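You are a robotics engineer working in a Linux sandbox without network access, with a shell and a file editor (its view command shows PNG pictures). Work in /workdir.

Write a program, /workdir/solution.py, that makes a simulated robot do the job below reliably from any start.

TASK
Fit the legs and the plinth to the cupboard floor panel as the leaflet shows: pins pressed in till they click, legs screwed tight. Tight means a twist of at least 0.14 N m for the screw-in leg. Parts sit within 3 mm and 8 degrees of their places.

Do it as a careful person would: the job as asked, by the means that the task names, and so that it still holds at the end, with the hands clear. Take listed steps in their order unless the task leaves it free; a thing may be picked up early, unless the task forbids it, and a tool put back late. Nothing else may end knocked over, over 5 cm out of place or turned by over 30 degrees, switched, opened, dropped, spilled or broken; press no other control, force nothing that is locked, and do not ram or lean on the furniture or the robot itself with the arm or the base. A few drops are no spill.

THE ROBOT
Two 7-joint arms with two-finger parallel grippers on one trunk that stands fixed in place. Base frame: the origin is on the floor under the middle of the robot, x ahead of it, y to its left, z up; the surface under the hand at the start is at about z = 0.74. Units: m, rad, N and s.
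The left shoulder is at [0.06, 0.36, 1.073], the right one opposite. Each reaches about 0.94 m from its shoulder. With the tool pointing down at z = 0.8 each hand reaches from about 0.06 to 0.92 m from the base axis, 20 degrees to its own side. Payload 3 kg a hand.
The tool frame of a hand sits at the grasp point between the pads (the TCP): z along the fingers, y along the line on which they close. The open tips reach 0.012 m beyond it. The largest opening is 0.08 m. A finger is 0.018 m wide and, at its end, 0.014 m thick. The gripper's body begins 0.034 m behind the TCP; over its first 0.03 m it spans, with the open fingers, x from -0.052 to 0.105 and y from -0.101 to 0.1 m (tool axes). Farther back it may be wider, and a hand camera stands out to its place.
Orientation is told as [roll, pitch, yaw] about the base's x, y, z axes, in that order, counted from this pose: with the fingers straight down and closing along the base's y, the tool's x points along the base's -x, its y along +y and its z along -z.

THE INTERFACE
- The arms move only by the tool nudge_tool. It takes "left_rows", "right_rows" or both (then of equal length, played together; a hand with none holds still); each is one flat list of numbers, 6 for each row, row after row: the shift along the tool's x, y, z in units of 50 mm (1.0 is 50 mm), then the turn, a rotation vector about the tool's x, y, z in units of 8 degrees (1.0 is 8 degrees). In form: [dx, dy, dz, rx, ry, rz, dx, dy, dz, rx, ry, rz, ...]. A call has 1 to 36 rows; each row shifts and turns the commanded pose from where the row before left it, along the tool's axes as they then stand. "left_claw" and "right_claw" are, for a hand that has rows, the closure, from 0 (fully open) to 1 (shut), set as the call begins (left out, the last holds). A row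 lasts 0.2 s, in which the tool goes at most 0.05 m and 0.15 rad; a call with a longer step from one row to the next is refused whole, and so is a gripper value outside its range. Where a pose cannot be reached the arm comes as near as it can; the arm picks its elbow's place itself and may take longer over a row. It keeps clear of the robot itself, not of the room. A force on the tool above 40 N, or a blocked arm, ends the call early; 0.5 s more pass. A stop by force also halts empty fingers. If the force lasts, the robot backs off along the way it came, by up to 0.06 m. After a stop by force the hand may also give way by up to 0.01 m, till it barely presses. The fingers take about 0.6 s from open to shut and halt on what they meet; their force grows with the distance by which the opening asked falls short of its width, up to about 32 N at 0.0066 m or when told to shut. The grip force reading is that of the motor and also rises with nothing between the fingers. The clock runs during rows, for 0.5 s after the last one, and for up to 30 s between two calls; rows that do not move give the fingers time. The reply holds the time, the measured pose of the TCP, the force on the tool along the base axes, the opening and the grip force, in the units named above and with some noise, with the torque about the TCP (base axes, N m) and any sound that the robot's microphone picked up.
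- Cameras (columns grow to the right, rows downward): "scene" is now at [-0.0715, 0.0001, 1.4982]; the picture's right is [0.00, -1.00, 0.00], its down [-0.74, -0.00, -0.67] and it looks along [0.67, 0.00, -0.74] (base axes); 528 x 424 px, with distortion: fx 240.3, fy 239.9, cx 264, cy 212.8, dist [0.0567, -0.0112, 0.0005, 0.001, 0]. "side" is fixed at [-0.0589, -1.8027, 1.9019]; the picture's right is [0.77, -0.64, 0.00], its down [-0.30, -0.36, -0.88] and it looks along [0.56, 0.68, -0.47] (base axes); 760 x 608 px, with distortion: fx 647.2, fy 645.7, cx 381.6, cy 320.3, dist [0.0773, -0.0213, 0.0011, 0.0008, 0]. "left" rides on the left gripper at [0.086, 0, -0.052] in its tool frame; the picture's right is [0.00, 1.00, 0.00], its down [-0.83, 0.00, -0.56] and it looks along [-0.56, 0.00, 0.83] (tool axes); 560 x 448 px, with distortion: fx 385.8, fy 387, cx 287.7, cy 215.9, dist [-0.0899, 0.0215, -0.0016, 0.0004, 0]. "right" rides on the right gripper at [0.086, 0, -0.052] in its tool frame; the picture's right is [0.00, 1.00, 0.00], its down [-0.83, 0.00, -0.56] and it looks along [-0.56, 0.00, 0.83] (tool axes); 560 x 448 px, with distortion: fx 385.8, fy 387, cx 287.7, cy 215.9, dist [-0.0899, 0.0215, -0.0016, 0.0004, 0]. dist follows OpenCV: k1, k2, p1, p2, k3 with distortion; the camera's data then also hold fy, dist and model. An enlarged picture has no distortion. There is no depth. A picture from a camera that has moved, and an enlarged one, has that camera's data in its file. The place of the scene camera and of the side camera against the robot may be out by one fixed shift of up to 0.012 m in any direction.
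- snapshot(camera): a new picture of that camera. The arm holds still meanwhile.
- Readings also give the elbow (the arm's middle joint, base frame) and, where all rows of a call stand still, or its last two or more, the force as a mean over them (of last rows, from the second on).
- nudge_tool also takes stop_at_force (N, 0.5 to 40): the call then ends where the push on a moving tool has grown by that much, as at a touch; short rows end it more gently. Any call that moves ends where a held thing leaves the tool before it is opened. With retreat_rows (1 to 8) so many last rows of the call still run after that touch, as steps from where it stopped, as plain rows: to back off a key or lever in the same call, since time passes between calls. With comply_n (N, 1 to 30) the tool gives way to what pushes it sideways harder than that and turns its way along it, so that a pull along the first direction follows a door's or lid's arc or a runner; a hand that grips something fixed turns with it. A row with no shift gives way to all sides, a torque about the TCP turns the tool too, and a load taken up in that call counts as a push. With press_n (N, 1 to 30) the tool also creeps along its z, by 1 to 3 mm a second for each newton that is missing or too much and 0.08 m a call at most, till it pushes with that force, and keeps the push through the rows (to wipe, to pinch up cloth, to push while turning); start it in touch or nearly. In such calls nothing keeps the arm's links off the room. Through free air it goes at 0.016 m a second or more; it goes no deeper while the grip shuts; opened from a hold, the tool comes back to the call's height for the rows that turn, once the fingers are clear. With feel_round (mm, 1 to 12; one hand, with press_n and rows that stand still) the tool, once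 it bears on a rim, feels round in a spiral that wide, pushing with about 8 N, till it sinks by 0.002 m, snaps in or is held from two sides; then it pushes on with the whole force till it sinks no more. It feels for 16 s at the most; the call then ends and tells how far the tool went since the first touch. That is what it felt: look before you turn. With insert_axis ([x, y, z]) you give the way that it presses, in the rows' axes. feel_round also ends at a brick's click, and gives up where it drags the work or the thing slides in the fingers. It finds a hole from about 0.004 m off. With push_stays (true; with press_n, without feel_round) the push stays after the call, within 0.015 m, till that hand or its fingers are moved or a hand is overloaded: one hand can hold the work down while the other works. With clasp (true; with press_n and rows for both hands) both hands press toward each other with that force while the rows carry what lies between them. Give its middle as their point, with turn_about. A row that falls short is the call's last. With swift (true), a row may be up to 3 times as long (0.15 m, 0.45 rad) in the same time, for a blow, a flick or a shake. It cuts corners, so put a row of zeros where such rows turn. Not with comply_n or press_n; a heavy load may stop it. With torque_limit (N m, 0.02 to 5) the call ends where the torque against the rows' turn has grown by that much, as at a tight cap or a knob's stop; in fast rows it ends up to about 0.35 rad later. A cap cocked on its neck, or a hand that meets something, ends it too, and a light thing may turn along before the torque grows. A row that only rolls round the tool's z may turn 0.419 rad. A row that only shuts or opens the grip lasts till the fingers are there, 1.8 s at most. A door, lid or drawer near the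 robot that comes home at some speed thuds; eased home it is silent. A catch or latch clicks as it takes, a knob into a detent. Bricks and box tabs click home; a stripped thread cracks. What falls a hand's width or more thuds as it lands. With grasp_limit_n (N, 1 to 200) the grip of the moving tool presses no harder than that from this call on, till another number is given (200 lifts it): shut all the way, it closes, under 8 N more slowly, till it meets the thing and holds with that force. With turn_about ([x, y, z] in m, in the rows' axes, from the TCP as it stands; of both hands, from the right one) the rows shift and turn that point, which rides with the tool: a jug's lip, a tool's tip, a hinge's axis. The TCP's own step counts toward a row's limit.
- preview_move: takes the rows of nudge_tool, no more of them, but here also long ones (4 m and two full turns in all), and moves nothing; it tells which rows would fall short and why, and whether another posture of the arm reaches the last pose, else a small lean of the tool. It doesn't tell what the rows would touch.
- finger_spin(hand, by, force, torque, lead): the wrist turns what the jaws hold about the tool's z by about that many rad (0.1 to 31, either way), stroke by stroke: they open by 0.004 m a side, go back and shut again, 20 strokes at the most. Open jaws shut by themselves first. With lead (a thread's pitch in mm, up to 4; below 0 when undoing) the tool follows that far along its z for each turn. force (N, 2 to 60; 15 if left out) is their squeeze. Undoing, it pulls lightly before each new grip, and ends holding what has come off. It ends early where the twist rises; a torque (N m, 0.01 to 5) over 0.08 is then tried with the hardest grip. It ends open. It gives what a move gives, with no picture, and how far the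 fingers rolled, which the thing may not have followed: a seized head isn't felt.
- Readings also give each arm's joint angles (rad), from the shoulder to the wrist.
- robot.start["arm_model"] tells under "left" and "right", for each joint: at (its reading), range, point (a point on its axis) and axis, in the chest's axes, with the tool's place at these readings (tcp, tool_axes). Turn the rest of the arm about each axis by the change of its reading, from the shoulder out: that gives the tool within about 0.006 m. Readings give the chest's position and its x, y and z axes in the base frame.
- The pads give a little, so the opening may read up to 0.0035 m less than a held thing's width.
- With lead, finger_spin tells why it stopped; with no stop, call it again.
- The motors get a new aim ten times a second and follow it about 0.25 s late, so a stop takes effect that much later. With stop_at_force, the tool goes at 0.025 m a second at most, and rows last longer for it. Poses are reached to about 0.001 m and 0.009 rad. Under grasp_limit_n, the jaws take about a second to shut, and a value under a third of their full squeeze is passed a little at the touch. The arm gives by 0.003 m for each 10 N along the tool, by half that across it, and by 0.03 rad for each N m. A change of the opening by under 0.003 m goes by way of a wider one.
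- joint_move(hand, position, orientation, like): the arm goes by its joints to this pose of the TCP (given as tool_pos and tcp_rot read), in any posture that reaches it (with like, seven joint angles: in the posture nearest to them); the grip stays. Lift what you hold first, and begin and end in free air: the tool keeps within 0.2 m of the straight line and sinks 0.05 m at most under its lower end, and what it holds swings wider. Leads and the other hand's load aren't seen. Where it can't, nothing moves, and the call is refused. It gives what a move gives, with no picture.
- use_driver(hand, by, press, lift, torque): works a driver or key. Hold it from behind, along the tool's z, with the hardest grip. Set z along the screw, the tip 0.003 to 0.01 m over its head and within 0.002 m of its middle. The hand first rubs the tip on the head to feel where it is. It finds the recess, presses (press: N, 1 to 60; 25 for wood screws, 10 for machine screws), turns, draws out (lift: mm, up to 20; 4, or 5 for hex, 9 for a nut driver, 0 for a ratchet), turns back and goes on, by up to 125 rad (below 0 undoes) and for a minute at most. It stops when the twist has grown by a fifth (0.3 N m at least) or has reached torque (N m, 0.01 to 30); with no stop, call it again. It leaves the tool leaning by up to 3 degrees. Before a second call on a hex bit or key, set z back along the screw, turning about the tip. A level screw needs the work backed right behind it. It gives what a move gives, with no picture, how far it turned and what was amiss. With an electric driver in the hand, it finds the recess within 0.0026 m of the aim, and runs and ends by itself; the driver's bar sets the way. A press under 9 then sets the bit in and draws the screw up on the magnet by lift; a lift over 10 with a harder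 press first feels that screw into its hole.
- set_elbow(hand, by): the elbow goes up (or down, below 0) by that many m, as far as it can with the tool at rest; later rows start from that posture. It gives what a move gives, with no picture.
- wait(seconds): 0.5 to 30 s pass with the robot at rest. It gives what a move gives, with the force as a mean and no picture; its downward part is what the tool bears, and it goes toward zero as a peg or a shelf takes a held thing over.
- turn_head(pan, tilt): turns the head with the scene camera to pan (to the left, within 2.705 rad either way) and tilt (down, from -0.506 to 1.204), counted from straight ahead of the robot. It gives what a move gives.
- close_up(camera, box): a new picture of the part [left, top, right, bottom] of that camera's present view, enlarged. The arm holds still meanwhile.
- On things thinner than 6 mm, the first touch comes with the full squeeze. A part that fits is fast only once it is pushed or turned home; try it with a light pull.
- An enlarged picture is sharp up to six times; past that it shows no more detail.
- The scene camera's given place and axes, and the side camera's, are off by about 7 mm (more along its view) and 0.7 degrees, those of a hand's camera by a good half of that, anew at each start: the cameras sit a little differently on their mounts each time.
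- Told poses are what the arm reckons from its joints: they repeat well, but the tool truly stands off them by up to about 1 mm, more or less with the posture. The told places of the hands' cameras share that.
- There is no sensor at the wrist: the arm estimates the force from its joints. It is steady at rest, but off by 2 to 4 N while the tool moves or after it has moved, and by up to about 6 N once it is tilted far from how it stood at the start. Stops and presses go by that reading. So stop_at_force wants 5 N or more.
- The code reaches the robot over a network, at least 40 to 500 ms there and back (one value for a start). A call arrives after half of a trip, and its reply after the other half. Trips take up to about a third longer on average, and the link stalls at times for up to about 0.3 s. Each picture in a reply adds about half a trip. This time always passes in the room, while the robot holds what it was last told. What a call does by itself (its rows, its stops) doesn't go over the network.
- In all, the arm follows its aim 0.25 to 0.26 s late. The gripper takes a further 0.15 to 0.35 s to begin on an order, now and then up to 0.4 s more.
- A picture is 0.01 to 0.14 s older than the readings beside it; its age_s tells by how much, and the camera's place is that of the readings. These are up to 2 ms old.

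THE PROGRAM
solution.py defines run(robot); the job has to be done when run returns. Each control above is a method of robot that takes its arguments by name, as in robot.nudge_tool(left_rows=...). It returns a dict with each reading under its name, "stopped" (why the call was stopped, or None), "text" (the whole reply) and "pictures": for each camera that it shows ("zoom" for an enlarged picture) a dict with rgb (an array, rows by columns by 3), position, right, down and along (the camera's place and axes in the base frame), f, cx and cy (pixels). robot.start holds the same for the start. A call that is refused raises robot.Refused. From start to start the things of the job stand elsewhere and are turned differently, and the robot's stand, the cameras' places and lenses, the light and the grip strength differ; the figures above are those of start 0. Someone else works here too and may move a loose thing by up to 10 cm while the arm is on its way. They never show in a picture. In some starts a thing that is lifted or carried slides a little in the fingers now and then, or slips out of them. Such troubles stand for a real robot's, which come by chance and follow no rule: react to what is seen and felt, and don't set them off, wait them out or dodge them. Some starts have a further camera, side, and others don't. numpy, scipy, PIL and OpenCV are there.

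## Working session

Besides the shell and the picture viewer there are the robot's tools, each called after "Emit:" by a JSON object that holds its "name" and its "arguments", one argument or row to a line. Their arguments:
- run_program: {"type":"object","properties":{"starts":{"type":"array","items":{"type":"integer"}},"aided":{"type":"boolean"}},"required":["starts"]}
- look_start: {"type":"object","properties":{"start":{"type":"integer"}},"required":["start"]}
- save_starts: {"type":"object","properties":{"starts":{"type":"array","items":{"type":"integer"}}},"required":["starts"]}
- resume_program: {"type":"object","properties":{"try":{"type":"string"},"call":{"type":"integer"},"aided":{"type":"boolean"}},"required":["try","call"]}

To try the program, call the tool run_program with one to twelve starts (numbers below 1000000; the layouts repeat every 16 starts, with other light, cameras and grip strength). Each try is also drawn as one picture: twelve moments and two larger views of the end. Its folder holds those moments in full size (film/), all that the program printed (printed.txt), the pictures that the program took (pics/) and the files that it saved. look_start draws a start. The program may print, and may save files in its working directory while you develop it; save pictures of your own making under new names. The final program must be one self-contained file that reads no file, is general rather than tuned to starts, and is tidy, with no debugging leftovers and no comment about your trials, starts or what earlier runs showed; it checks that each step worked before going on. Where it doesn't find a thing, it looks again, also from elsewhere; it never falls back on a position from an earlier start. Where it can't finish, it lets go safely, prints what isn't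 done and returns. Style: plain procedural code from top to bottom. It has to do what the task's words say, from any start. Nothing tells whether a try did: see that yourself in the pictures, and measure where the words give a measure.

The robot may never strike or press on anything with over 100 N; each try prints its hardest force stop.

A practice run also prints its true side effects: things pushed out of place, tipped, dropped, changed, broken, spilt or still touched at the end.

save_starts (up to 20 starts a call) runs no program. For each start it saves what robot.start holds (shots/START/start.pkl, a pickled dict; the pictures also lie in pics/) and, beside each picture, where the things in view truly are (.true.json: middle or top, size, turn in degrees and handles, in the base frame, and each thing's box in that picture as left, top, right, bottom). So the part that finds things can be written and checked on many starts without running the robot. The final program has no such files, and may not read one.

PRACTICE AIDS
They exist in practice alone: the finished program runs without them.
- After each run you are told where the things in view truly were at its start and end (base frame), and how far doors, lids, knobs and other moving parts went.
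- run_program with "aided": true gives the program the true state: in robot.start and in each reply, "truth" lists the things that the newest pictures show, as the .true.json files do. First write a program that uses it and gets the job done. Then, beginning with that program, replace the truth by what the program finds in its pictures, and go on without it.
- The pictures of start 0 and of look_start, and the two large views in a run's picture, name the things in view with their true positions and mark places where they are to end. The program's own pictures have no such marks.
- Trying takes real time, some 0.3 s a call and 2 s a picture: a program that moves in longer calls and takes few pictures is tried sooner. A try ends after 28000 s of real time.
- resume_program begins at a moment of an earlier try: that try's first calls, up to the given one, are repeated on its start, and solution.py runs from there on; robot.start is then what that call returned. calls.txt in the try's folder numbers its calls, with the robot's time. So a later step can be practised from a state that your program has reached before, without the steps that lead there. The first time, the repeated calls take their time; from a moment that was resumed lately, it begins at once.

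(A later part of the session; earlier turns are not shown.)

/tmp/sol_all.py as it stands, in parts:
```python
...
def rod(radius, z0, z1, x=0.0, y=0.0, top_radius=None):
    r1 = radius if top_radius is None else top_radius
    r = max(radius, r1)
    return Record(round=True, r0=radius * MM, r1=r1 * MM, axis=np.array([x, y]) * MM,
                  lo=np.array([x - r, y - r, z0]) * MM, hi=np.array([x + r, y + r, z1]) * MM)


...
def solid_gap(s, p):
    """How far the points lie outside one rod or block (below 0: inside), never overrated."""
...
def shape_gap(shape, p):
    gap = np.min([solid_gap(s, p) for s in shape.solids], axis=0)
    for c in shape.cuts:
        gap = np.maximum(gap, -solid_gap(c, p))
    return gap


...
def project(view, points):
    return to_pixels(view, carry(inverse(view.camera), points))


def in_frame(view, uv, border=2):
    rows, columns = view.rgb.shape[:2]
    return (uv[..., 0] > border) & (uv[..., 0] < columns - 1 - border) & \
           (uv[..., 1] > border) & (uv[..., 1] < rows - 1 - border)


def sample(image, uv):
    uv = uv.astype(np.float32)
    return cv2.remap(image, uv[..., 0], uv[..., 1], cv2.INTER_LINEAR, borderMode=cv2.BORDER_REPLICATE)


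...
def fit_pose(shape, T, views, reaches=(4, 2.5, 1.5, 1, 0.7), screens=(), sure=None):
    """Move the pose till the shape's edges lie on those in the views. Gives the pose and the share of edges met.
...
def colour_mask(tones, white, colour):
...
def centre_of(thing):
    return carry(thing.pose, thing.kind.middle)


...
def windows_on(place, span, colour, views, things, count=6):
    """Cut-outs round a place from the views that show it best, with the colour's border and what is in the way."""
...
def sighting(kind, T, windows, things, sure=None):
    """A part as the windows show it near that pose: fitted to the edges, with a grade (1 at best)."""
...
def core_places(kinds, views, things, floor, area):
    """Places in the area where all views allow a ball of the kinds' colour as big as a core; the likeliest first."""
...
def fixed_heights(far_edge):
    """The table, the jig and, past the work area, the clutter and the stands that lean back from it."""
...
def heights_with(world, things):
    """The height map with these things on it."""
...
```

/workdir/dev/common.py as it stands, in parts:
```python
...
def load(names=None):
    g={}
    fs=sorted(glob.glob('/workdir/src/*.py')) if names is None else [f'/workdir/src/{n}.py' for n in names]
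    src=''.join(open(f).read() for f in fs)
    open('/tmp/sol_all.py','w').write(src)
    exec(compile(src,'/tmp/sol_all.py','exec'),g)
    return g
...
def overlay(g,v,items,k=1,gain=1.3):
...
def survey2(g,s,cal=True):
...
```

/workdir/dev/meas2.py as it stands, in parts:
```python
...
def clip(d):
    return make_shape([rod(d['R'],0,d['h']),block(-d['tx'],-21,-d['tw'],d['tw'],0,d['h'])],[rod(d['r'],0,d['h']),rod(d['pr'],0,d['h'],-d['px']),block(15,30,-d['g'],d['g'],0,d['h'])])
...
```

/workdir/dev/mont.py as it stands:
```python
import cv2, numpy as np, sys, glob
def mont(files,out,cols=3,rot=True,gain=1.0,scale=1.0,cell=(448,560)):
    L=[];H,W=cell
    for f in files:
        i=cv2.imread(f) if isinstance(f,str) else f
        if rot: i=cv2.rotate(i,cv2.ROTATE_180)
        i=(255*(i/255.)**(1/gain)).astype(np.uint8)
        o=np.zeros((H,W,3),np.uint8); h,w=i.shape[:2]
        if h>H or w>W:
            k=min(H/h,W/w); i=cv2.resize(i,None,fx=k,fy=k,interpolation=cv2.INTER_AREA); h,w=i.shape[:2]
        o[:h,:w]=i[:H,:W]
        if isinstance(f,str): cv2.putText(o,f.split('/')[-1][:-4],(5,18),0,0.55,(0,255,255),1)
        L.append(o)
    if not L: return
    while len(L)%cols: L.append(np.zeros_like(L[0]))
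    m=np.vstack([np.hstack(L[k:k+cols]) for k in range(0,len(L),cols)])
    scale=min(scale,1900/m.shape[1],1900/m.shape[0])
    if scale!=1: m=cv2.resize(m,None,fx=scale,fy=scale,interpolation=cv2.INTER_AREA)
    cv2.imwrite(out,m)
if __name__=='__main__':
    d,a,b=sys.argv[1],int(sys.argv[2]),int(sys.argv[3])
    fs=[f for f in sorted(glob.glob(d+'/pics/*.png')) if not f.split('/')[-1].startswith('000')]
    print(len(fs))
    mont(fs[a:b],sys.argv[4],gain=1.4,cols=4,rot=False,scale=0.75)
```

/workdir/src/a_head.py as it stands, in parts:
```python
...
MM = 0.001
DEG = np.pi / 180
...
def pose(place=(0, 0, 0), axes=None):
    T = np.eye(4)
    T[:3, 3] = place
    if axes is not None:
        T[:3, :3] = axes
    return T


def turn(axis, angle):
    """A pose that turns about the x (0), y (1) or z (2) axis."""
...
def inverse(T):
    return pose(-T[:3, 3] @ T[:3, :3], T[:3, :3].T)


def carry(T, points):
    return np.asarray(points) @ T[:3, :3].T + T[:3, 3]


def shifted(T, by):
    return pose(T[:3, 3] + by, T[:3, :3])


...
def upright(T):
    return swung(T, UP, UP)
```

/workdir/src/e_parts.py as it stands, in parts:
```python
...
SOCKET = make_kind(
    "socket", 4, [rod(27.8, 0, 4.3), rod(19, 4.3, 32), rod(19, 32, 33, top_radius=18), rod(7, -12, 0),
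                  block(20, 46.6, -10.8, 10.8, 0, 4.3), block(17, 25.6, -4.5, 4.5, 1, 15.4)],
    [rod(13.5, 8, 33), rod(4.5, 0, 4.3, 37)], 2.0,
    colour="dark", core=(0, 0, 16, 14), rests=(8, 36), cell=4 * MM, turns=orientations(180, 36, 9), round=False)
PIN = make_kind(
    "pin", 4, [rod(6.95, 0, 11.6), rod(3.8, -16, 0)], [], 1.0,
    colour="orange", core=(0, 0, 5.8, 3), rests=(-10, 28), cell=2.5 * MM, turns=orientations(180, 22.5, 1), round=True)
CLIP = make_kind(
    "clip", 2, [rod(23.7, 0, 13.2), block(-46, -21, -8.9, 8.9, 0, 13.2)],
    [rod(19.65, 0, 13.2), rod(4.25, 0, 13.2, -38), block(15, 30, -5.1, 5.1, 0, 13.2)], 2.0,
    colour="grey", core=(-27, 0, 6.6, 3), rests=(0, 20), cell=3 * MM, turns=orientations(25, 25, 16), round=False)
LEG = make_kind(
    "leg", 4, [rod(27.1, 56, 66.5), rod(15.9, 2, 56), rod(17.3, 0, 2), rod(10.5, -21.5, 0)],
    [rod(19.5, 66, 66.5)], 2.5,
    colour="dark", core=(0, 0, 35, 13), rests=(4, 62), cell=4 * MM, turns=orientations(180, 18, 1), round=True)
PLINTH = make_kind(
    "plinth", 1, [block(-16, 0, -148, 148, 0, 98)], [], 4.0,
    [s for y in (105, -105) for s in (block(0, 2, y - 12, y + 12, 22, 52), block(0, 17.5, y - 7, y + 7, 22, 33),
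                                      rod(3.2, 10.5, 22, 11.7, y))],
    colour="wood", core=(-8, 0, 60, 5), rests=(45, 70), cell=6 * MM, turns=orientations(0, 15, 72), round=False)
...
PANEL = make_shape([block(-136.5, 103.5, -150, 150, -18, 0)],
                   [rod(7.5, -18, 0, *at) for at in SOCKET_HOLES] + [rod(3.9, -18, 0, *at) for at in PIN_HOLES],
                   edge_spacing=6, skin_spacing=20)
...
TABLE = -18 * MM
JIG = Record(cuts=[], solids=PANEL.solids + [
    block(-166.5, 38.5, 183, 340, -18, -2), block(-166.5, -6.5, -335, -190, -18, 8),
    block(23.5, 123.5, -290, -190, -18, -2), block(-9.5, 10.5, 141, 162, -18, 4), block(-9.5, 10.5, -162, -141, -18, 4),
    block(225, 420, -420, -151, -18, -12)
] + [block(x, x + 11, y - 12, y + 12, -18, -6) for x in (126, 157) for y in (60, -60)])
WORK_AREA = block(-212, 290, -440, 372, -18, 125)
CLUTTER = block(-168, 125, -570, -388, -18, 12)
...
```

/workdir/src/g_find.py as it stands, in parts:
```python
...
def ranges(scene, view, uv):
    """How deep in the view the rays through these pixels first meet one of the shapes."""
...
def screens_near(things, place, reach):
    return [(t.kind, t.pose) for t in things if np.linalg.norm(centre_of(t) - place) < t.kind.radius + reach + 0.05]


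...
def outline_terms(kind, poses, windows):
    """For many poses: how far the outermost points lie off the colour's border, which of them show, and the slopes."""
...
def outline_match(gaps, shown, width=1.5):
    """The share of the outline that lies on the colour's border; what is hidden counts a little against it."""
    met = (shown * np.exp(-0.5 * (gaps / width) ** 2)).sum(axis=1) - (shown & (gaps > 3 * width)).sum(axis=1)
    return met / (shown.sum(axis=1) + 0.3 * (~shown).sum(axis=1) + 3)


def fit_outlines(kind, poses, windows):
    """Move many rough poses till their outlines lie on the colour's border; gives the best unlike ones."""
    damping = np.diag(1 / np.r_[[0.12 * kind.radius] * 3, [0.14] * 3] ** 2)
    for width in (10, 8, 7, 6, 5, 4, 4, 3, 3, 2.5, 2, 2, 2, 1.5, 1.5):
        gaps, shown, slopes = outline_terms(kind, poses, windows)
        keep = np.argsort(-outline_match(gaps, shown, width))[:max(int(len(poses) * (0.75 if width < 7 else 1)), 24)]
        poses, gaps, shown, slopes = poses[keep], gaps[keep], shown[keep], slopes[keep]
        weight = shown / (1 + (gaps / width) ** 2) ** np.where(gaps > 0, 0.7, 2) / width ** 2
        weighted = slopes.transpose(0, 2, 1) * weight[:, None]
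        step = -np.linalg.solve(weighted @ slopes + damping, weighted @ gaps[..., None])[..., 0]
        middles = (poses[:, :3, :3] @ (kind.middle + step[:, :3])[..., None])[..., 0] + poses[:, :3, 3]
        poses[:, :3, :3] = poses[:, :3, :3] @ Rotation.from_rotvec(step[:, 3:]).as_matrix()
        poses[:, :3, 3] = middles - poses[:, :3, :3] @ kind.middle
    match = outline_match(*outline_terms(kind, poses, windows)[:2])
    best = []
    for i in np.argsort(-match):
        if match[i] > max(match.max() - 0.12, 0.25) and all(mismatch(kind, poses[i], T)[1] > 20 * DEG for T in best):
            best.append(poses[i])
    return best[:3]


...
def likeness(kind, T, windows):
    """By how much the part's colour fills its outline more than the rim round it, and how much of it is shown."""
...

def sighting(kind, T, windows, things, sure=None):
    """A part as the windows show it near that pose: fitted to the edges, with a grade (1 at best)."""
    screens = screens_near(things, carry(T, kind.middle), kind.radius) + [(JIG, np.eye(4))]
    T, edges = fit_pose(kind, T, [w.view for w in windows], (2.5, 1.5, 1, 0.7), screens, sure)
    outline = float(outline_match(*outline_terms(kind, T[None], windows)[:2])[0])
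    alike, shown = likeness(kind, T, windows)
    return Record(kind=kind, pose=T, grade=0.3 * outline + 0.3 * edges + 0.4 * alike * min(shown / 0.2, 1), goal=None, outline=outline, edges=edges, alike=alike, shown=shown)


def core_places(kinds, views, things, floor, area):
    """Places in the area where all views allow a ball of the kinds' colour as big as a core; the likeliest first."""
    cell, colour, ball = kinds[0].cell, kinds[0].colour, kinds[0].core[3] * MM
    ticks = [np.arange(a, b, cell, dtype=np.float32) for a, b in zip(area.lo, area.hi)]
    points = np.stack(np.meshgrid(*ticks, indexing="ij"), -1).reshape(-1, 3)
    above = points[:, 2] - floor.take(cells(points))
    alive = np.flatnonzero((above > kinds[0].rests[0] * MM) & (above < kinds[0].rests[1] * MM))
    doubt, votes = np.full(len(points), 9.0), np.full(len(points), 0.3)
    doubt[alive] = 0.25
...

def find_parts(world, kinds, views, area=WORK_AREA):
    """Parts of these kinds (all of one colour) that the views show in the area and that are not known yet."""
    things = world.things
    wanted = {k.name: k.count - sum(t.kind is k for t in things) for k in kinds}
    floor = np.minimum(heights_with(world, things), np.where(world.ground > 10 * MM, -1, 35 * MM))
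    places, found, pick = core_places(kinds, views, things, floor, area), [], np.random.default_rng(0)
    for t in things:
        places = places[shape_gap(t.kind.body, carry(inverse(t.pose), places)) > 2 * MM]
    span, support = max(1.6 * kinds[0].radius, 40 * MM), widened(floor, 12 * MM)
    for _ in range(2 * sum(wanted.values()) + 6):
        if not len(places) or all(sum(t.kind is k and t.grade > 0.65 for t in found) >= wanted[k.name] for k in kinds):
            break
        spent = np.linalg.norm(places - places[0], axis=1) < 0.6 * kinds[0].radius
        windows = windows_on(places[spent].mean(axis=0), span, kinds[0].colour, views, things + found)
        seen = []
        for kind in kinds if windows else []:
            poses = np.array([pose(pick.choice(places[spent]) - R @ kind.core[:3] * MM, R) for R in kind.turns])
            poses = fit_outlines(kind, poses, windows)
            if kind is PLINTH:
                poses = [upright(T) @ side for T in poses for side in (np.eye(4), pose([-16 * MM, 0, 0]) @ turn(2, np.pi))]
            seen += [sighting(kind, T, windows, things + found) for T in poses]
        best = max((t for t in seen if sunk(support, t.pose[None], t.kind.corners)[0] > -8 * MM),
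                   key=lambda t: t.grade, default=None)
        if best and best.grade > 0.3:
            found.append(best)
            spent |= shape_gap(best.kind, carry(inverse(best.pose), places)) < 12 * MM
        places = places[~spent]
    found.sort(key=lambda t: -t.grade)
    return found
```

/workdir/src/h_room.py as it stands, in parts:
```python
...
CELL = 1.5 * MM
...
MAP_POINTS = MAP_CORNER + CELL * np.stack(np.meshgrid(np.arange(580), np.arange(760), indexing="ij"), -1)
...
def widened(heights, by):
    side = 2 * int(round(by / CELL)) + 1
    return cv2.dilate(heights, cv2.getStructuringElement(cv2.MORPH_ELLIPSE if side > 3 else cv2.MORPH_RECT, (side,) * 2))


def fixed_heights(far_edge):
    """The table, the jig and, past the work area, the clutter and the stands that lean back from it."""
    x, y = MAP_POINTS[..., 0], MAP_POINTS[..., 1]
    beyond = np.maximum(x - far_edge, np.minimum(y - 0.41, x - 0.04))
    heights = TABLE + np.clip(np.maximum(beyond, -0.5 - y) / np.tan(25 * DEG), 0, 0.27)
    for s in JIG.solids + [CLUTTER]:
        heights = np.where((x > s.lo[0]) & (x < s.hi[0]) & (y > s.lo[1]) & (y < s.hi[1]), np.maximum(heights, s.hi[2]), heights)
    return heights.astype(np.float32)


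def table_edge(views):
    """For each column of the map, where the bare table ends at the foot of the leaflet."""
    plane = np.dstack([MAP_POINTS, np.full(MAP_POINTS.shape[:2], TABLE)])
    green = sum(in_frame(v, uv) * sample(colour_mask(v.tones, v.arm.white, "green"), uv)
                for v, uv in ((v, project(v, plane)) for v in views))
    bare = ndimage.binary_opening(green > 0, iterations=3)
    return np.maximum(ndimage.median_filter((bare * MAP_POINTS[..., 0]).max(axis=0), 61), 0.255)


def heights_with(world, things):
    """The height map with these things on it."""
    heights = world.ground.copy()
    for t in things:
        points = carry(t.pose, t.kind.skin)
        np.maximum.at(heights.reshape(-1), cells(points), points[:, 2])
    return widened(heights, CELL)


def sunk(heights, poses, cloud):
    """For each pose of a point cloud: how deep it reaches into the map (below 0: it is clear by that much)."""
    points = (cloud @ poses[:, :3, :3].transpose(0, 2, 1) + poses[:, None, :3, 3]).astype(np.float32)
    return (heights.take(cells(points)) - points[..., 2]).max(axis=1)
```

```bash
cd /workdir/dev; export OMP_NUM_THREADS=1 OPENBLAS_NUM_THREADS=1
cat > /tmp/c2.py <<'E'
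import sys;sys.path.insert(0,'/workdir/dev')
from common import *
g=load();globals().update(g)
TR=pickle.load(open('truths.pkl','rb'))
K={k.name:k for k in (SOCKET,PIN,CLIP,LEG,PLINTH)}
ims=[]
for s,name in ((18,'clip'),(20,'clip'),(18,'pin')):
    arms,views=survey2(g,s);kind=K[name]
    th,edge=pickle.load(open(f'/workdir/dev/w/things{s}.pkl','rb'))
    things=[Record(kind=K[n],pose=T) for n,T,gr in th if n not in ('clip','pin')]
    world=Record(things=things,ground=fixed_heights(edge))
    floor = np.minimum(heights_with(world, things), np.where(world.ground > 10 * MM, -1, 35 * MM))
    P=core_places([kind],views,things,floor,WORK_AREA)
    for x in TR[s%16]:
        if name not in x['name']: continue
        c=carry(inverse(arms['left'].bench),x['centre'])
        near=np.flatnonzero(np.linalg.norm(P-c,axis=1)<0.04)
        print(s,name,np.round(c*1000),len(P),len(near),near[:5])
        if s==18 and name=='pin' and c[1]<-0.4 or name=='clip' and c[1]>0.3:
            for v in views:
                q=carry(inverse(v.camera),c);uv=project(v,c)
                if in_frame(v,uv,2):
                    m=colour_mask(v.tones,v.arm.white,kind.colour)*255;n=int(v.f*kind.radius*3/q[2])
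                    for im in (v.rgb[...,::-1].copy(),np.dstack([m]*3)):
                        ims.append(cv2.resize(cv2.getRectSubPix(im,(n,n),(float(uv[0]),float(uv[1]))),(150,150)))
mont(ims,'/workdir/v/a.png',cols=12,rot=False,gain=1.4,cell=(150,150))
E
python /tmp/c2.py
```

```text
18 clip [176. 337. -12.] 13382 838 [289 293 297 300 303]
18 clip [175. 240. -12.] 13382 701 [ 6  8  9 11 12]
20 clip [200. 231. -12.] 11309 686 [46 47 48 49 50]
20 clip [212. 351. -12.] 11309 818 [387 393 397 403 404]
18 pin [ 178. -306.   -5.] 432 109 [ 8 10 11 12 13]
18 pin [-196. -407.   -5.] 432 125 [15 17 21 22 25]
18 pin [111.   1.  -5.] 432 114 [2 3 5 6 7]
18 pin [-179. -154.   -5.] 432 84 [ 0  1  4 14 16]
```

View /workdir/v/a.png

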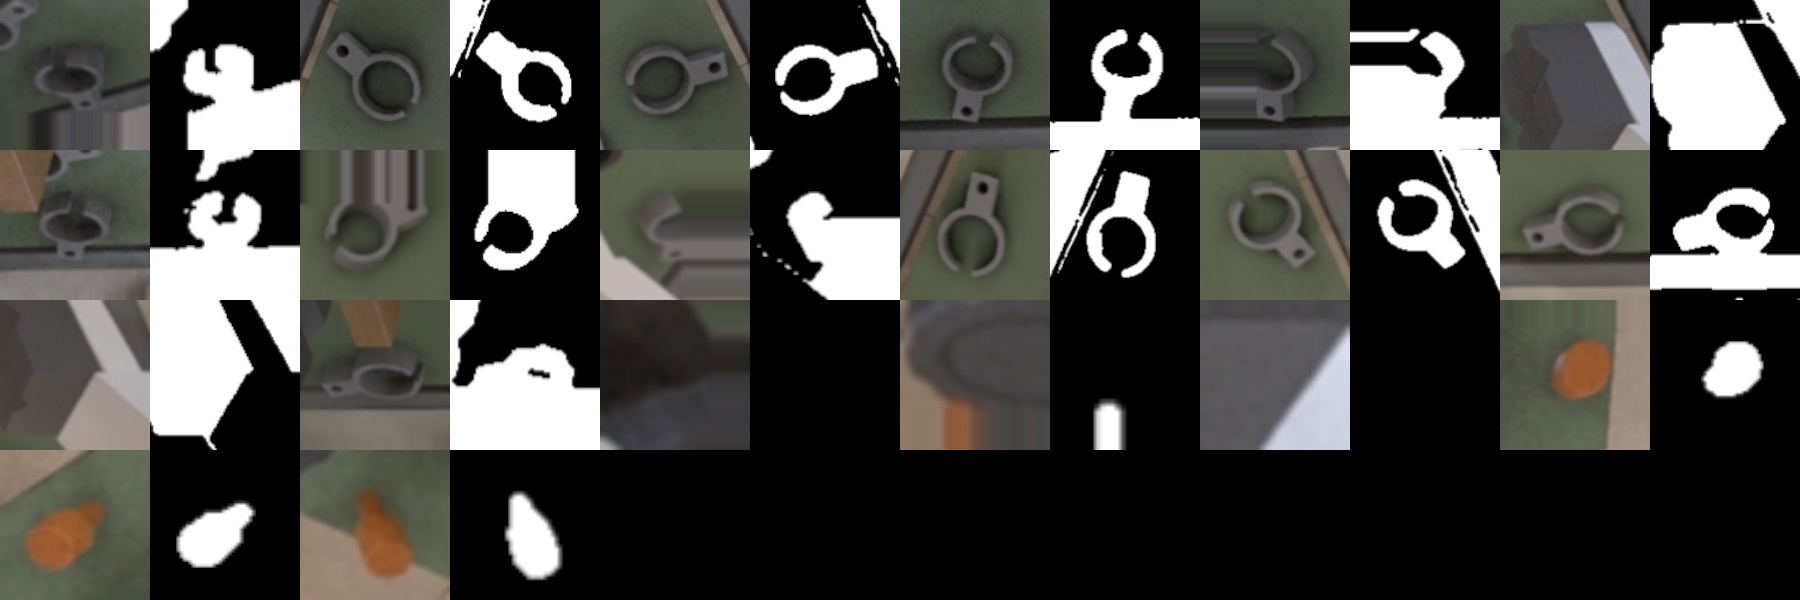

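```bash
cd /workdir/dev; export OMP_NUM_THREADS=1 OPENBLAS_NUM_THREADS=1
cat > /tmp/c4.py <<'E'
import sys;sys.path.insert(0,'/workdir/dev')
from common import *
g=load();globals().update(g)
TR=pickle.load(open('truths.pkl','rb'))
K={k.name:k for k in (SOCKET,PIN,CLIP,LEG,PLINTH)}
ims=[]
for s,name,at in ((18,'pin',(-196,-407)),(19,'pin',(-120,-300)),(16,'socket',(-125,303)),(29,'pin',(130,-3)),(31,'pin',(130,-89))):
    arms,views=survey2(g,s);kind=K[name]
    th,edge=pickle.load(open(f'/workdir/dev/w/things{s}.pkl','rb'))
    things=[Record(kind=K[n],pose=T) for n,T,gr in th if np.linalg.norm(T[:2,3]*1000-at)>25 or n!=name]
    found=[T for n,T,gr in th if np.linalg.norm(T[:2,3]*1000-at)<25 and n==name][0]
    x=min((x for x in TR[s%16] if name in x['name']),key=lambda x:np.linalg.norm(carry(inverse(arms['left'].bench),x['centre'])[:2]*1000-at))
    c=carry(inverse(arms['left'].bench),x['centre'])
    R=turn(2,(x['yaw']+90)*DEG)@turn(0,x['tilt']*DEG)
    W=windows_on(c,max(1.6*kind.radius,0.04),kind.colour,views,things)
    print(s,name,np.round(c*1000,1),x['yaw'],x['tilt'],[(w.view.arm.hand[0]+w.view.tag,round(w.worth,2)) for w in W])
    for T in (found,pose(c-R[:3,:3]@kind.middle,R[:3,:3]),pose(c-(turn(2,np.pi)@R)[:3,:3]@kind.middle,(turn(2,np.pi)@R)[:3,:3])):
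        t=sighting(kind,T,W,things);print('   ',np.round(centre_of(t)*1000,1),t.pose[:3,2],'g%.2f o%.2f e%.2f a%.2f s%.2f'%(t.grade,t.outline,t.edges,t.alike,t.shown))
    for w in W:
        im=overlay(g,w.view,[(kind,found)],k=3);uv=(project(w.view,c)+.5)*3-.5;n=int(3*w.view.f*kind.radius*3/carry(inverse(w.view.camera),c)[2])
        ims.append(cv2.resize(cv2.getRectSubPix(im,(n,n),(float(uv[0]),float(uv[1]))),(220,220),interpolation=cv2.INTER_AREA))
    ims+=[np.zeros((220,220,3),np.uint8)]*(6-len(W))
mont(ims,'/workdir/v/a.png',cols=6,rot=False,gain=1.1,cell=(220,220))
E
python /tmp/c4.py
```

```text
18 pin [-195.7 -407.    -5.4] 61.0 0 [('rnearside-30', np.float64(0.95)), ('rnearside-150', np.float64(0.87)), ('rnearside90', np.float64(0.75)), ('lcal-90', np.float64(0.46))]
    [-196.7 -407.3    3.7] [-0.3276 -0.3552 -0.8755] g0.38 o0.24 e0.25 a0.59 s0.78
    [-195.2 -407.    -3.1] [0.0061 0.025  0.9997] g0.59 o0.53 e0.32 a0.84 s0.82
    [-195.2 -407.    -3.1] [0.0061 0.025  0.9997] g0.59 o0.53 e0.32 a0.84 s0.82
19 pin [-126.3 -300.3   -0.3] -9.0 0 [('rcal-160', np.float64(0.1)), ('lcal-90', np.float64(0.1)), ('rcal-90', np.float64(0.07)), ('lcal-160', np.float64(0.04))]
    [-128.6 -314.     3.5] [0.178  0.8377 0.5163] g0.71 o0.53 e0.61 a0.91 s0.73
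    [-126.1 -302.2    1. ] [0.0214 0.0767 0.9968] g0.70 o0.54 e0.59 a0.91 s0.58
    [-126.1 -302.2    1. ] [0.0214 0.0767 0.9968] g0.70 o0.54 e0.59 a0.91 s0.58
16 socket [-116.8  306.6    8.1] -86.0 0 [('lnearside-150', np.float64(0.89)), ('lnearside-30', np.float64(0.89)), ('lnearside90', np.float64(0.88)), ('rcal90', np.float64(0.61)), ('lover', np.float64(0.5)), ('lfarside-150', np.float64(0.19))]
    [-116.9  306.7    5.7] [-0.0615  0.2077  0.9763] g0.67 o0.63 e0.42 a0.89 s0.69
    [-116.9  305.5    9.2] [-0.0078  0.0117  0.9999] g0.75 o0.68 e0.55 a0.95 s0.71
    [-116.5  307.     6.6] [0.0086 0.0516 0.9986] g0.25 o0.10 e0.20 a0.39 s0.75
29 pin [118.7  -7.4 -12.4] -80.0 91 [('lcal90', np.float64(0.82)), ('lcal-160', np.float64(0.69)), ('rcal90', np.float64(0.68)), ('lfarside-30', np.float64(0.65)), ('lover', np.float64(0.62)), ('rover', np.float64(0.59))]
    [134.9  -3.  -10.8] [-0.9852 -0.1698 -0.0242] g0.57 o0.63 e0.38 a0.66 s0.56
    [118.1  -7.7 -12.9] [ 0.3045 -0.9404  0.1516] g-0.17 o-0.89 e0.19 a0.11 s1.00
    [116.4  -8.3 -10.6] [-0.2923  0.938  -0.1864] g-0.12 o-0.84 e0.19 a0.20 s0.99
31 pin [119.7 -91.9 -11.9] 101.0 91 [('lcal-160', np.float64(0.82)), ('rfarside-30', np.float64(0.61)), ('rcal90', np.float64(0.56)), ('lover', np.float64(0.55)), ('rover', np.float64(0.53)), ('rcal-90', np.float64(0.44))]
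    [135.4 -88.6 -11.1] [-0.9832 -0.1811  0.0234] g0.61 o0.63 e0.49 a0.68 s0.54
    [117.7 -91.6  -9.3] [-0.1349  0.9895  0.0521] g-0.15 o-0.77 e0.20 a0.06 s0.99
    [120.1 -93.1 -14. ] [ 0.3007 -0.9504  0.0793] g-0.13 o-0.78 e0.20 a0.12 s0.83
```

View /workdir/v/a.png

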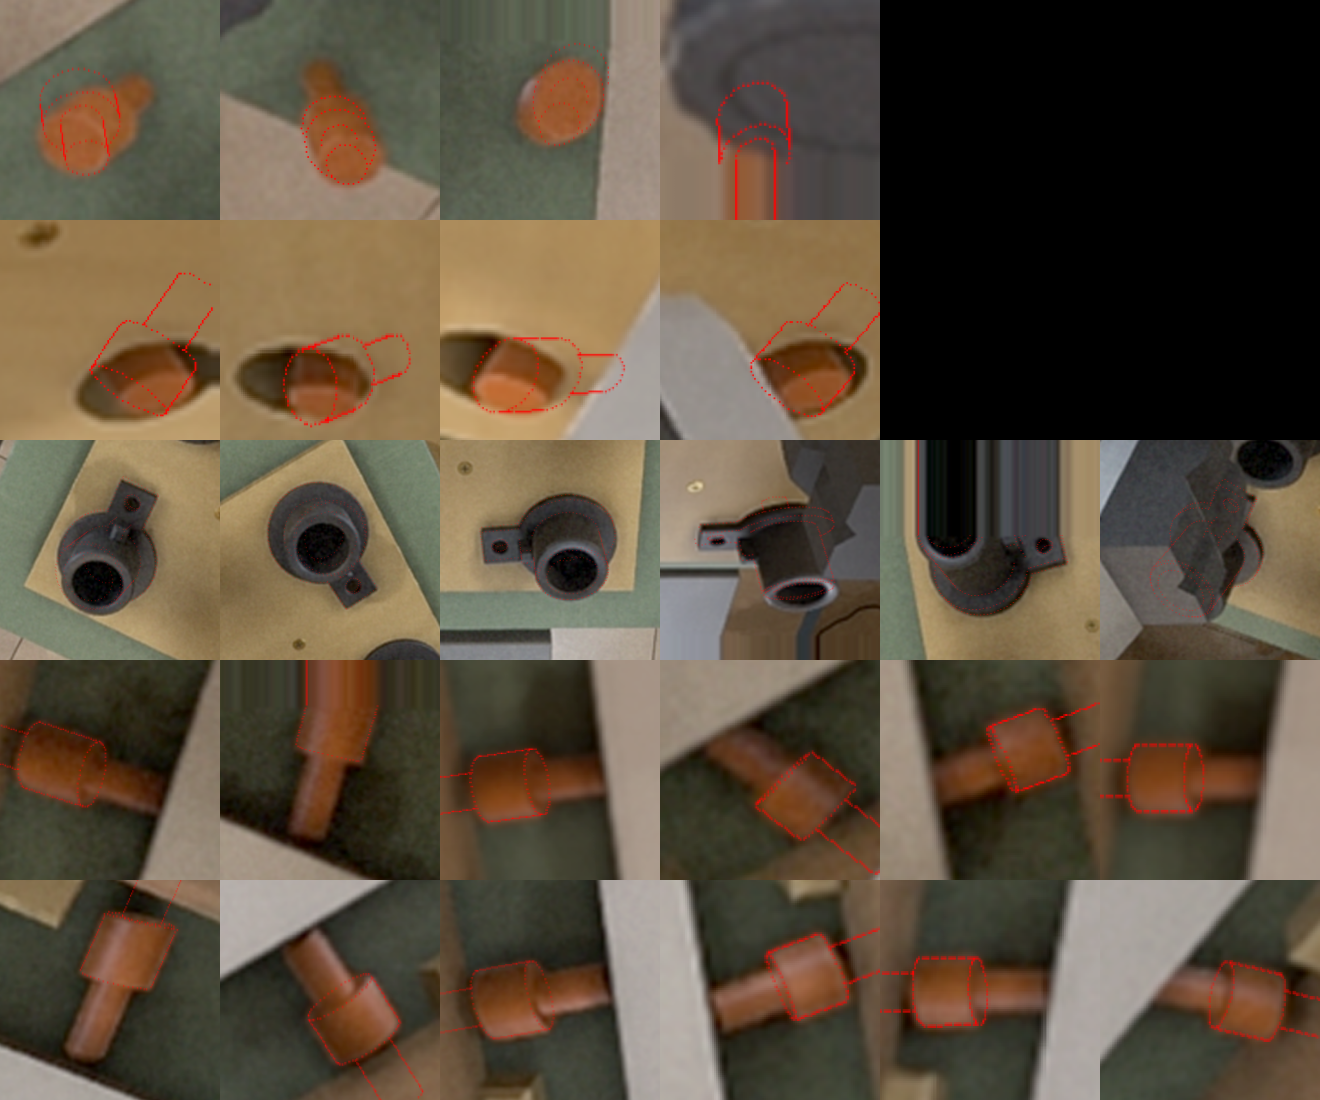

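```bash
cd /workdir/dev; export OMP_NUM_THREADS=1 OPENBLAS_NUM_THREADS=1
cat > /tmp/c5.py <<'E'
import sys;sys.path.insert(0,'/workdir/dev')
from common import *
g=load();globals().update(g)
for name,(x0,x1,y0,y1,z),r in (('socket',(-166.5,38.5,183,340,-2),7.5),('leg',(-166.5,-6.5,-335,-190,8),11.5),('pin',(23.5,123.5,-290,-190,-2),4)):
    xs=np.arange(x0-10,x1+10,.5);ys=np.arange(y0-10,y1+10,.5)
    plane=np.stack(np.meshgrid(xs,ys,[z],indexing='ij'),-1)[:,:,0]*MM
    S=[]
    for s in (16,17,20,21,22,23,25,26,29,31):
        arms,views=survey2(g,s)
        for v in views:
            if 'side' not in v.tag: continue
            uv=project(v,plane);ok=in_frame(v,uv)&(uv[...,1]<300)
            if ok.mean()>0.3: S.append(np.where(ok,sample(v.tones,uv)[...,0]/v.arm.white[0],np.nan).astype(np.float32))
    im=np.nanpercentile(np.array(S)[:,::2,::2],70,axis=0);im=np.nan_to_num(im)
    cv2.imwrite(f'/tmp/r_{name}.png',np.clip(im*200,0,255).astype(np.uint8))
    bg=cv2.medianBlur(np.clip(im*200,0,255).astype(np.uint8),61)/200
    lab,n=ndimage.label(ndimage.binary_fill_holes(im<bg*0.8))
    for i in range(1,n+1):
        m=lab==i
        if 20<m.sum()<700:
            c=ndimage.center_of_mass(m);print(name,round(xs[0]+c[0],1),round(ys[0]+c[1],1),'r',round(np.sqrt(m.sum()/np.pi),1))
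for s in range(16,32):
    th,edge=pickle.load(open(f'/workdir/dev/w/things{s}.pkl','rb'))
    print(s,[(n[0],*[int(round(a)) for a in T[:3,3]*1000]) for n,T,gr in th if n in('socket','leg') and T[2,2]>0.99])
E
python /tmp/c5.py 2>&1 | grep -v -i warn
```

```text
socket -149.7 178.5 r 6.2
socket -134.9 342.4 r 3.0
socket -126.5 218.0 r 8.4
socket -126.5 305.0 r 8.4
socket -71.6 261.5 r 3.0
socket -18.4 218.0 r 8.3
socket -18.5 304.9 r 8.4
socket 22.8 178.3 r 3.3
socket 42.4 206.4 r 7.1
socket 42.6 238.7 r 5.0
socket 42.3 317.4 r 5.4
leg -131.5 -218.1 r 14.0
leg -131.3 -304.8 r 14.1
leg -132.0 -187.1 r 3.9
leg -41.6 -304.6 r 14.3
leg -41.7 -218.1 r 14.1
pin 17.5 -205.7 r 7.6
pin 48.5 -265.0 r 4.7
pin 48.5 -215.1 r 4.7
pin 78.4 -186.7 r 2.9
pin 74.0 -240.5 r 3.2
pin 98.4 -265.0 r 4.6
pin 98.4 -215.2 r 4.6
pin 128.2 -208.7 r 6.9
16 [('l', 17, -318, 3), ('l', -131, -305, 8), ('l', -157, 49, 3), ('l', -152, -76, 3), ('s', 70, 197, -6), ('s', -18, 305, -1), ('s', -149, 166, 0)]
17 [('l', -41, -305, 8), ('l', 170, -320, 3), ('l', 40, -167, 3), ('l', -182, -169, 3), ('s', 197, 222, -6), ('s', -126, 304, -2), ('s', -56, 170, 0)]
18 [('l', -131, -218, 7), ('l', 42, -329, 3), ('l', -131, -305, 7), ('l', -149, -83, 3), ('s', -18, 304, -2), ('s', -19, 218, -2), ('s', -126, 304, -2)]
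19 [('l', 105, -322, 3), ('l', -162, 85, 3), ('l', -154, -139, 3), ('l', -171, -18, 3), ('s', -18, 218, -1), ('s', -126, 218, -1), ('s', -126, 305, -1), ('s', -18, 305, -1)]
20 [('l', -41, -218, 7), ('l', 14, -300, 3), ('l', -159, -111, 3), ('l', -131, -305, 7), ('s', 79, 224, -6), ('s', -67, 171, 0)]
21 [('l', 15, -316, 3), ('l', -164, -109, 3), ('l', -131, -305, 7), ('s', -126, 218, -2)]
22 [('l', 18, -340, 4), ('l', 144, -336, 3), ('l', -174, -80, 3), ('s', -126, 304, -2), ('s', 52, 162, -2)]
23 [('l', -42, -218, 8), ('l', -131, -218, 8), ('l', -131, -305, 7), ('l', -196, -113, 3), ('s', -18, 218, -1), ('s', 62, 105, 0)]
24 [('l', -41, -218, 7), ('l', -131, -305, 7), ('l', -131, -218, 7), ('l', -42, -305, 7), ('s', -18, 305, -2), ('s', -145, 163, 0), ('s', -167, 19, -7)]
25 [('l', 113, -335, 3), ('l', -151, -148, 3), ('l', -131, -218, 8), ('s', -19, 305, -1), ('s', 123, 314, -6), ('s', -127, 218, -1)]
26 [('l', 32, -315, 3), ('l', -41, -218, 8), ('l', 56, -169, 3), ('l', -130, -168, 3), ('s', -54, 160, 0), ('s', -18, 305, -1), ('s', -176, -30, -7)]
27 [('l', 83, -324, 3), ('l', -131, -218, 8), ('l', -41, -305, 8), ('l', -131, -305, 7), ('s', -19, 218, -2), ('s', -18, 304, -2), ('s', -126, 304, -2)]
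28 [('l', -42, -218, 7), ('l', -42, -305, 8), ('l', -131, -305, 7), ('l', -131, -218, 7), ('s', -126, 218, -2), ('s', -19, 304, -1), ('s', -126, 304, -2), ('s', 121, 302, -7)]
29 [('l', 100, -324, 3), ('l', -55, -171, 3), ('l', -131, -305, 7), ('l', -167, -95, 3), ('s', 100, 267, -7), ('s', 61, 105, 0)]
30 [('l', 91, -341, 3), ('l', -42, -218, 7), ('l', -139, -171, 3), ('l', -131, -305, 7), ('s', -126, 305, -1), ('s', 201, 320, -7)]
31 [('l', -153, -32, 3), ('l', -42, -305, 8), ('l', -121, -358, 2), ('l', 21, -171, 3), ('s', -18, 218, -2), ('s', -135, 174, 0), ('s', -126, 305, -2), ('s', 74, 317, -6)]
```

```bash
cd /workdir/dev; export OMP_NUM_THREADS=1 OPENBLAS_NUM_THREADS=1
python - <<'E'
p='/workdir/src/e_parts.py';s=open(p).read()
s=s.replace("WORK_AREA =","""RACK_HOLES = [rod(r, -18, 8, x, y) for r, xs, ys in ((8.3, (-126.5, -18.5), (218, 305)), (13, (-131.5, -41.5), (-218, -305)),
                                                     (4.5, (48.5, 98.5), (-215, -265))) for x in xs for y in ys]
WORK_AREA =""")
open(p,'w').write(s)
p='/workdir/src/h_room.py';s=open(p).read()
i=s.index('def fixed_heights');j=s.index('def table_edge')
s=s[:i]+'''def footprint(s):
    return solid_gap(s, np.dstack([MAP_POINTS, np.full(MAP_POINTS.shape[:2], (s.lo[2] + s.hi[2]) / 2)])) < 0


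JIG_HEIGHTS = np.max([np.where(footprint(s), s.hi[2], TABLE) for s in JIG.solids], axis=0).astype(np.float32)
HOLLOW = np.any([footprint(s) for s in PANEL.cuts + RACK_HOLES], axis=0)


def fixed_heights(far_edge):
    """The table, the jig, the clutter and, past the work area, the stands that lean back from it."""
    x, y = MAP_POINTS[..., 0], MAP_POINTS[..., 1]
    beyond = np.maximum(np.maximum(x - far_edge, -0.5 - y), np.minimum(y - 0.41, x - 0.04))
    stands = TABLE + np.clip(beyond / np.tan(25 * DEG), 0, 0.27)
    return np.max([JIG_HEIGHTS, stands, np.where(footprint(CLUTTER), CLUTTER.hi[2], TABLE)], axis=0).astype(np.float32)


def bedrock(things):
    """The heights under which no part can lie: the jig with its holes, and the plinth."""
    solid = Record(ground=np.where(HOLLOW, np.float32(TABLE), JIG_HEIGHTS))
    return -widened(-heights_with(solid, [t for t in things if t.kind is PLINTH]), 2 * CELL)


'''+s[j:]
s=s.replace("""    return widened(heights, CELL)
""","""    return -widened(-widened(heights, 2 * CELL), 2 * CELL)
""")
open(p,'w').write(s)
p='/workdir/src/g_find.py';s=open(p).read()
s=s.replace('''def fit_outlines(kind, poses, windows):
''','''def buried(kind, poses, rock):
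    """What it costs poses that they reach into something solid."""
    return 0.3 * np.clip(sunk(rock, poses, kind.corners) / (4 * MM) - 0.6, 0, 1)


def fit_outlines(kind, poses, windows, rock):
''')
s=s.replace("""        keep = np.argsort(-outline_match(gaps, shown, width))[:max(int(len(poses) * (0.75 if width < 7 else 1)), 24)]
""","""        keep = np.argsort(buried(kind, poses, rock) - outline_match(gaps, shown, width))
        keep = keep[:max(int(len(poses) * (0.75 if width < 7 else 1)), 24)]
""")
s=s.replace("""    match = outline_match(*outline_terms(kind, poses, windows)[:2])
""","""    match = outline_match(*outline_terms(kind, poses, windows)[:2]) - buried(kind, poses, rock)
""")
i=s.index('def sighting');j=s.index('def core_places')
s=s[:i]+'''def lug_darkness(T, views):
    """From -1 to 1: how dark the views are where the plinth's lugs would show."""
    votes = [0.0]
    for view in views:
        lugs = np.array([[10, y, 33] for y in (105, -105)]) * MM
        uv = project(view, carry(T, lugs))
        nearest = ranges([(PLINTH.body, T), (view.fingers, view.tool)], view, uv)
        shown = in_frame(view, uv) & (nearest > carry(inverse(view.camera) @ T, lugs)[:, 2])
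        votes += list(2.0 * colour_mask(sample(view.tones, np.tile(uv, (3, 1, 1)).repeat(3, axis=1)),
                                        view.arm.white, "dark")[1, 1::3][shown] - 1)
    return np.mean(votes)


def sighting(kind, T, windows, things, rock):
    """A part as the windows show it near that pose: fitted to the edges, with a grade (1 at best)."""
    screens = screens_near(things, carry(T, kind.middle), kind.radius) + [(JIG, np.eye(4))]
    T, edges = fit_pose(kind, T, [w.view for w in windows], (2.5, 1.5, 1, 0.7), screens)
    outline = float(outline_match(*outline_terms(kind, T[None], windows)[:2])[0])
    alike, shown = likeness(kind, T, windows)
    grade = 0.3 * outline + 0.3 * edges + 0.4 * alike * min(shown / 0.2, 1) - buried(kind, T[None], rock)[0]
    grade += 0.03 * (T[2, 2] > 0.995) + (0.1 * lug_darkness(T, [w.view for w in windows]) if kind is PLINTH else 0)
    return Record(kind=kind, pose=T, grade=grade, goal=None, outline=outline, edges=edges, alike=alike, shown=shown)


def best_sighting(kind, cores, windows, things, rock, hints=()):
    """The best of all poses that have the part's core at one of these places, and of the hinted ones."""
    pick, core, seen = np.random.default_rng(0), np.array(kind.core[:3]) * MM, []
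    for _ in range(2):
        poses = np.array([pose(pick.choice(cores) - R @ core, R) for R in kind.turns])
        poses = fit_outlines(kind, poses, windows, rock) + list(hints)
        poses += [shifted(upright(T), carry(T, core) - carry(upright(T), core)) for T in poses if 0.5 < T[2, 2] < 0.998]
        if kind is PLINTH:
            poses += [T @ pose([-16 * MM, 0, 0]) @ turn(2, np.pi) for T in poses]
        seen = sorted(seen + [sighting(kind, T, windows, things, rock) for T in poses], key=lambda t: -t.grade)
        if not seen or not 0.3 < seen[0].grade < 0.72:
            break
        cores, hints = [carry(seen[0].pose, core)], ()
    return seen[:1]


'''+s[j:]
i=s.index('def find_parts')
s=s[:i]+'''def find_parts(world, kinds, views, area=WORK_AREA):
    """Parts of these kinds (all of one colour) that the views show in the area and that are not known yet."""
    things, found = world.things, []
    wanted = {k.name: k.count - sum(t.kind is k for t in things) for k in kinds}
    floor = np.minimum(heights_with(world, things), np.where(world.ground > 10 * MM, -1, 35 * MM))
    places = core_places(kinds, views, things, floor, area)
    for t in things:
        places = places[shape_gap(t.kind.body, carry(inverse(t.pose), places)) > 2 * MM]
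    span, support, rock = max(1.6 * kinds[0].radius, 40 * MM), widened(floor, 12 * MM), bedrock(things)
    for _ in range(30):
        if not len(places) or all(sum(t.kind is k and t.grade > 0.6 for t in found) >= wanted[k.name] for k in kinds):
            break
        spent = np.linalg.norm(places - places[0], axis=1) < 0.6 * kinds[0].radius
        windows = windows_on(places[spent].mean(axis=0), span, kinds[0].colour, views, things + found)
        seen = [t for k in kinds if windows for t in best_sighting(k, places[spent], windows, things + found, rock)]
        best = max((t for t in seen if sunk(support, t.pose[None], t.kind.corners)[0] > -8 * MM),
                   key=lambda t: t.grade, default=None)
        if best and best.grade > 0.4:
            found.append(best)
            spent |= shape_gap(best.kind, carry(inverse(best.pose), places)) < 12 * MM
        places = places[~spent]
    found.sort(key=lambda t: -t.grade)
    return found


'''
open(p,'w').write(s)
E
(python t_det.py 16 17 18 19 20 21 22 23 > /tmp/o1 2>&1 &) ; python t_det.py 24 25 26 27 28 29 30 31 > /tmp/o2 2>&1; sleep 25; cat /tmp/o1 /tmp/o2
```

```text
16 plinth 2s 1/1 min0.89 next0.00  | leg 13s 4/4 min0.71 next0.00  | socket 13s 4/4 min0.80 next0.00  | clip 6s 2/2 min0.78 next0.00  | pin 7s 4/4 min0.62 next0.00 
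17 plinth 2s 1/1 min0.87 next0.00  | leg 10s 4/4 min0.73 next0.00  | socket 10s 4/4 min0.80 next0.00  | clip 6s 2/2 min0.82 next0.00  | pin 6s 4/4 min0.69 next0.00 
18 plinth 3s 1/1 min0.84 next0.00  | leg 10s 4/4 min0.66 next0.00  | socket 10s 4/4 min0.81 next0.00  | clip 8s 2/2 min0.78 next0.00  | pin 6s 4/4 min0.60 next0.00 
19 plinth 2s 1/1 min0.85 next0.00  | leg 12s 4/4 min0.66 next0.00  | socket 12s 4/4 min0.80 next0.00  | clip 5s 2/2 min0.91 next0.00  | pin 7s 4/4 min0.63 next0.00 
20 plinth 3s 1/1 min0.84 next0.00  | leg 11s 4/4 min0.71 next0.00  | socket 11s 4/4 min0.72 next0.00  | clip 10s 2/2 min0.73 next0.00  | pin 7s 4/4 min0.66 next0.00 
21 plinth 14s 0/1 min9.00 next0.00  | leg 11s 4/4 min0.67 next0.00  | socket 11s 4/4 min0.79 next0.00  | clip 5s 2/2 min0.85 next0.00  | pin 5s 4/4 min0.64 next0.00 
22 plinth 2s 1/1 min0.89 next0.00  | leg 12s 4/4 min0.58 next0.00  | socket 12s 4/4 min0.71 next0.00  | clip 5s 2/2 min0.81 next0.00  | pin 6s 4/4 min0.71 next0.00 
23 plinth 2s 1/1 min0.85 next0.00  | leg 10s 4/4 min0.64 next0.00  | socket 10s 4/4 min0.65 next0.00  | clip 5s 2/2 min0.89 next0.00  | pin 6s 4/4 min0.63 next0.00 
24 plinth 5s 1/1 min0.84 next0.00 !(154,-6,-17 t0/0 y0 o0.63 e0.50 a1.00 s0.67 d5) | leg 10s 4/4 min0.67 next0.00  | socket 10s 4/4 min0.77 next0.00  | clip 5s 2/2 min0.81 next0.00  | pin 6s 4/4 min0.66 next0.00 
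25 plinth 2s 1/1 min0.84 next0.00  | leg 10s 4/4 min0.59 next0.00  | socket 10s 4/4 min0.77 next0.00  | clip 5s 2/2 min0.83 next0.00  | pin 7s 4/4 min0.59 next0.00 
26 plinth 2s 1/1 min0.88 next0.00  | leg 12s 4/4 min0.72 next0.00  | socket 12s 4/4 min0.81 next0.00  | clip 6s 2/2 min0.88 next0.00  | pin 7s 4/4 min0.58 next0.42 
27 plinth 4s 1/1 min0.88 next0.40  | leg 14s 4/4 min0.76 next0.00  | socket 14s 3/4 min0.79 next0.00  | clip 6s 2/2 min0.79 next0.00  | pin 6s 4/4 min0.70 next0.00 
28 plinth 3s 1/1 min0.84 next0.48  | leg 12s 4/4 min0.63 next0.00  | socket 12s 4/4 min0.77 next0.00  | clip 5s 2/2 min0.86 next0.00  | pin 6s 4/4 min0.69 next0.00 
29 plinth 2s 1/1 min0.78 next0.00 !(152,4,-11 t3/0 y1 o0.70 e0.29 a0.93 s0.66 d8) | leg 11s 4/4 min0.66 next0.00  | socket 11s 4/4 min0.71 next0.00  | clip 6s 2/2 min0.77 next0.00  | pin 7s 4/4 min0.64 next0.00 
30 plinth 3s 1/1 min0.85 next0.41  | leg 10s 4/4 min0.73 next0.00  | socket 10s 4/4 min0.77 next0.00  | clip 5s 2/2 min0.85 next0.00  | pin 6s 4/4 min0.70 next0.00 !(209,-80,-1 t1/0 y-4 o0.68 e0.34 a0.95 s1.00 d166)
31 plinth 5s 1/1 min0.72 next0.49 !(154,-8,-17 t0/0 y0 o0.64 e0.48 a0.98 s0.25 d8) | leg 11s 4/4 min0.73 next0.00  | socket 11s 4/4 min0.81 next0.00  | clip 5s 2/2 min0.79 next0.00  | pin 6s 4/4 min0.64 next0.00 
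```

```bash
cd /workdir/dev; export OMP_NUM_THREADS=1 OPENBLAS_NUM_THREADS=1
cat > /tmp/c4.py <<'E'
import sys;sys.path.insert(0,'/workdir/dev')
from common import *
g=load();globals().update(g)
TR=pickle.load(open('truths.pkl','rb'))
K={k.name:k for k in (SOCKET,PIN,CLIP,LEG,PLINTH)}
ims=[]
for s,name,at in ((21,'plinth',(219,21)),(31,'plinth',(154,0)),(27,'socket',(121,65))):
    arms,views=survey2(g,s);kind=K[name]
    th,edge=pickle.load(open(f'/workdir/dev/w/things{s}.pkl','rb'))
    things=[Record(kind=K[n],pose=T) for n,T,gr in th if name!='plinth']
    x=min((x for x in TR[s%16] if name in x['name']),key=lambda x:np.linalg.norm(carry(inverse(arms['left'].bench),x['centre'])[:2]*1000-at))
    c=carry(inverse(arms['left'].bench),x['centre'])
    R=turn(2,(x['yaw']+90)*DEG)
    W=windows_on(c,max(1.6*kind.radius,0.04),kind.colour,views,things)
    print(s,name,np.round(c*1000,1),x['yaw'],x['tilt'],[(w.view.arm.hand[0]+w.view.tag,round(float(w.worth),2)) for w in W])
    rock=bedrock(things)
    T=pose(c-R[:3,:3]@kind.middle,R[:3,:3])
    for t in [sighting(kind,T,W,things,rock)]+best_sighting(kind,[c],W,things,rock):
        print('   ',np.round(centre_of(t)*1000,1),t.pose[:3,2],'g%.2f o%.2f e%.2f a%.2f s%.2f'%(t.grade,t.outline,t.edges,t.alike,t.shown),sunk(rock,t.pose[None],kind.corners))
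    for w in W:
        im=overlay(g,w.view,[(kind,t.pose)],k=2);uv=(project(w.view,c)+.5)*2-.5;n=int(2*w.view.f*kind.radius*2.4/carry(inverse(w.view.camera),c)[2])
        ims.append(cv2.resize(cv2.getRectSubPix(im,(n,n),(float(uv[0]),float(uv[1]))),(310,310),interpolation=cv2.INTER_AREA))
    ims+=[np.zeros((220,220,3),np.uint8)]*(6-len(W))
mont(ims,'/workdir/v/a.png',cols=6,rot=False,gain=1.1,cell=(310,310))
E
python /tmp/c4.py
```

```text
21 plinth [218.1  21.7  29.3] 100.0 0 [('rfar', 1.0), ('rover', 0.7), ('rcal0', 0.66), ('lover', 0.62), ('rcal90', 0.49), ('lcal0', 0.47)]
    [218.8  21.4  31.2] [-0.0012  0.0005  1.    ] g0.87 o0.66 e0.52 a0.99 s0.65 [-0.0001]
    [218.8  21.4  31.2] [-0.0012  0.0005  1.    ] g0.87 o0.66 e0.52 a0.99 s0.65 [-0.0001]
31 plinth [155.7   0.1  30.1] -90.0 0 [('rfar', 0.95), ('rover', 0.94), ('lover', 0.84), ('rcal-160', 0.69), ('rcal-90', 0.67), ('rcal90', 0.67)]
    [155.3   0.4  31. ] [-0.0037  0.0003  1.    ] g0.87 o0.74 e0.51 a0.97 s0.88 [0.0001]
    [155.3   0.4  31. ] [-0.0041  0.0003  1.    ] g0.87 o0.74 e0.51 a0.97 s0.87 [0.0002]
27 socket [120.7  64.8   8.6] 169.0 10 [('lover', 0.21), ('rcal-160', 0.2), ('rcal90', 0.2), ('rfar', 0.2), ('rover', 0.19), ('lfarside-30', 0.15)]
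    [119.9  65.5   8.2] [0.1656 0.0088 0.9862] g0.15 o0.02 e0.48 a-0.08 s0.00 [-0.0009]
```

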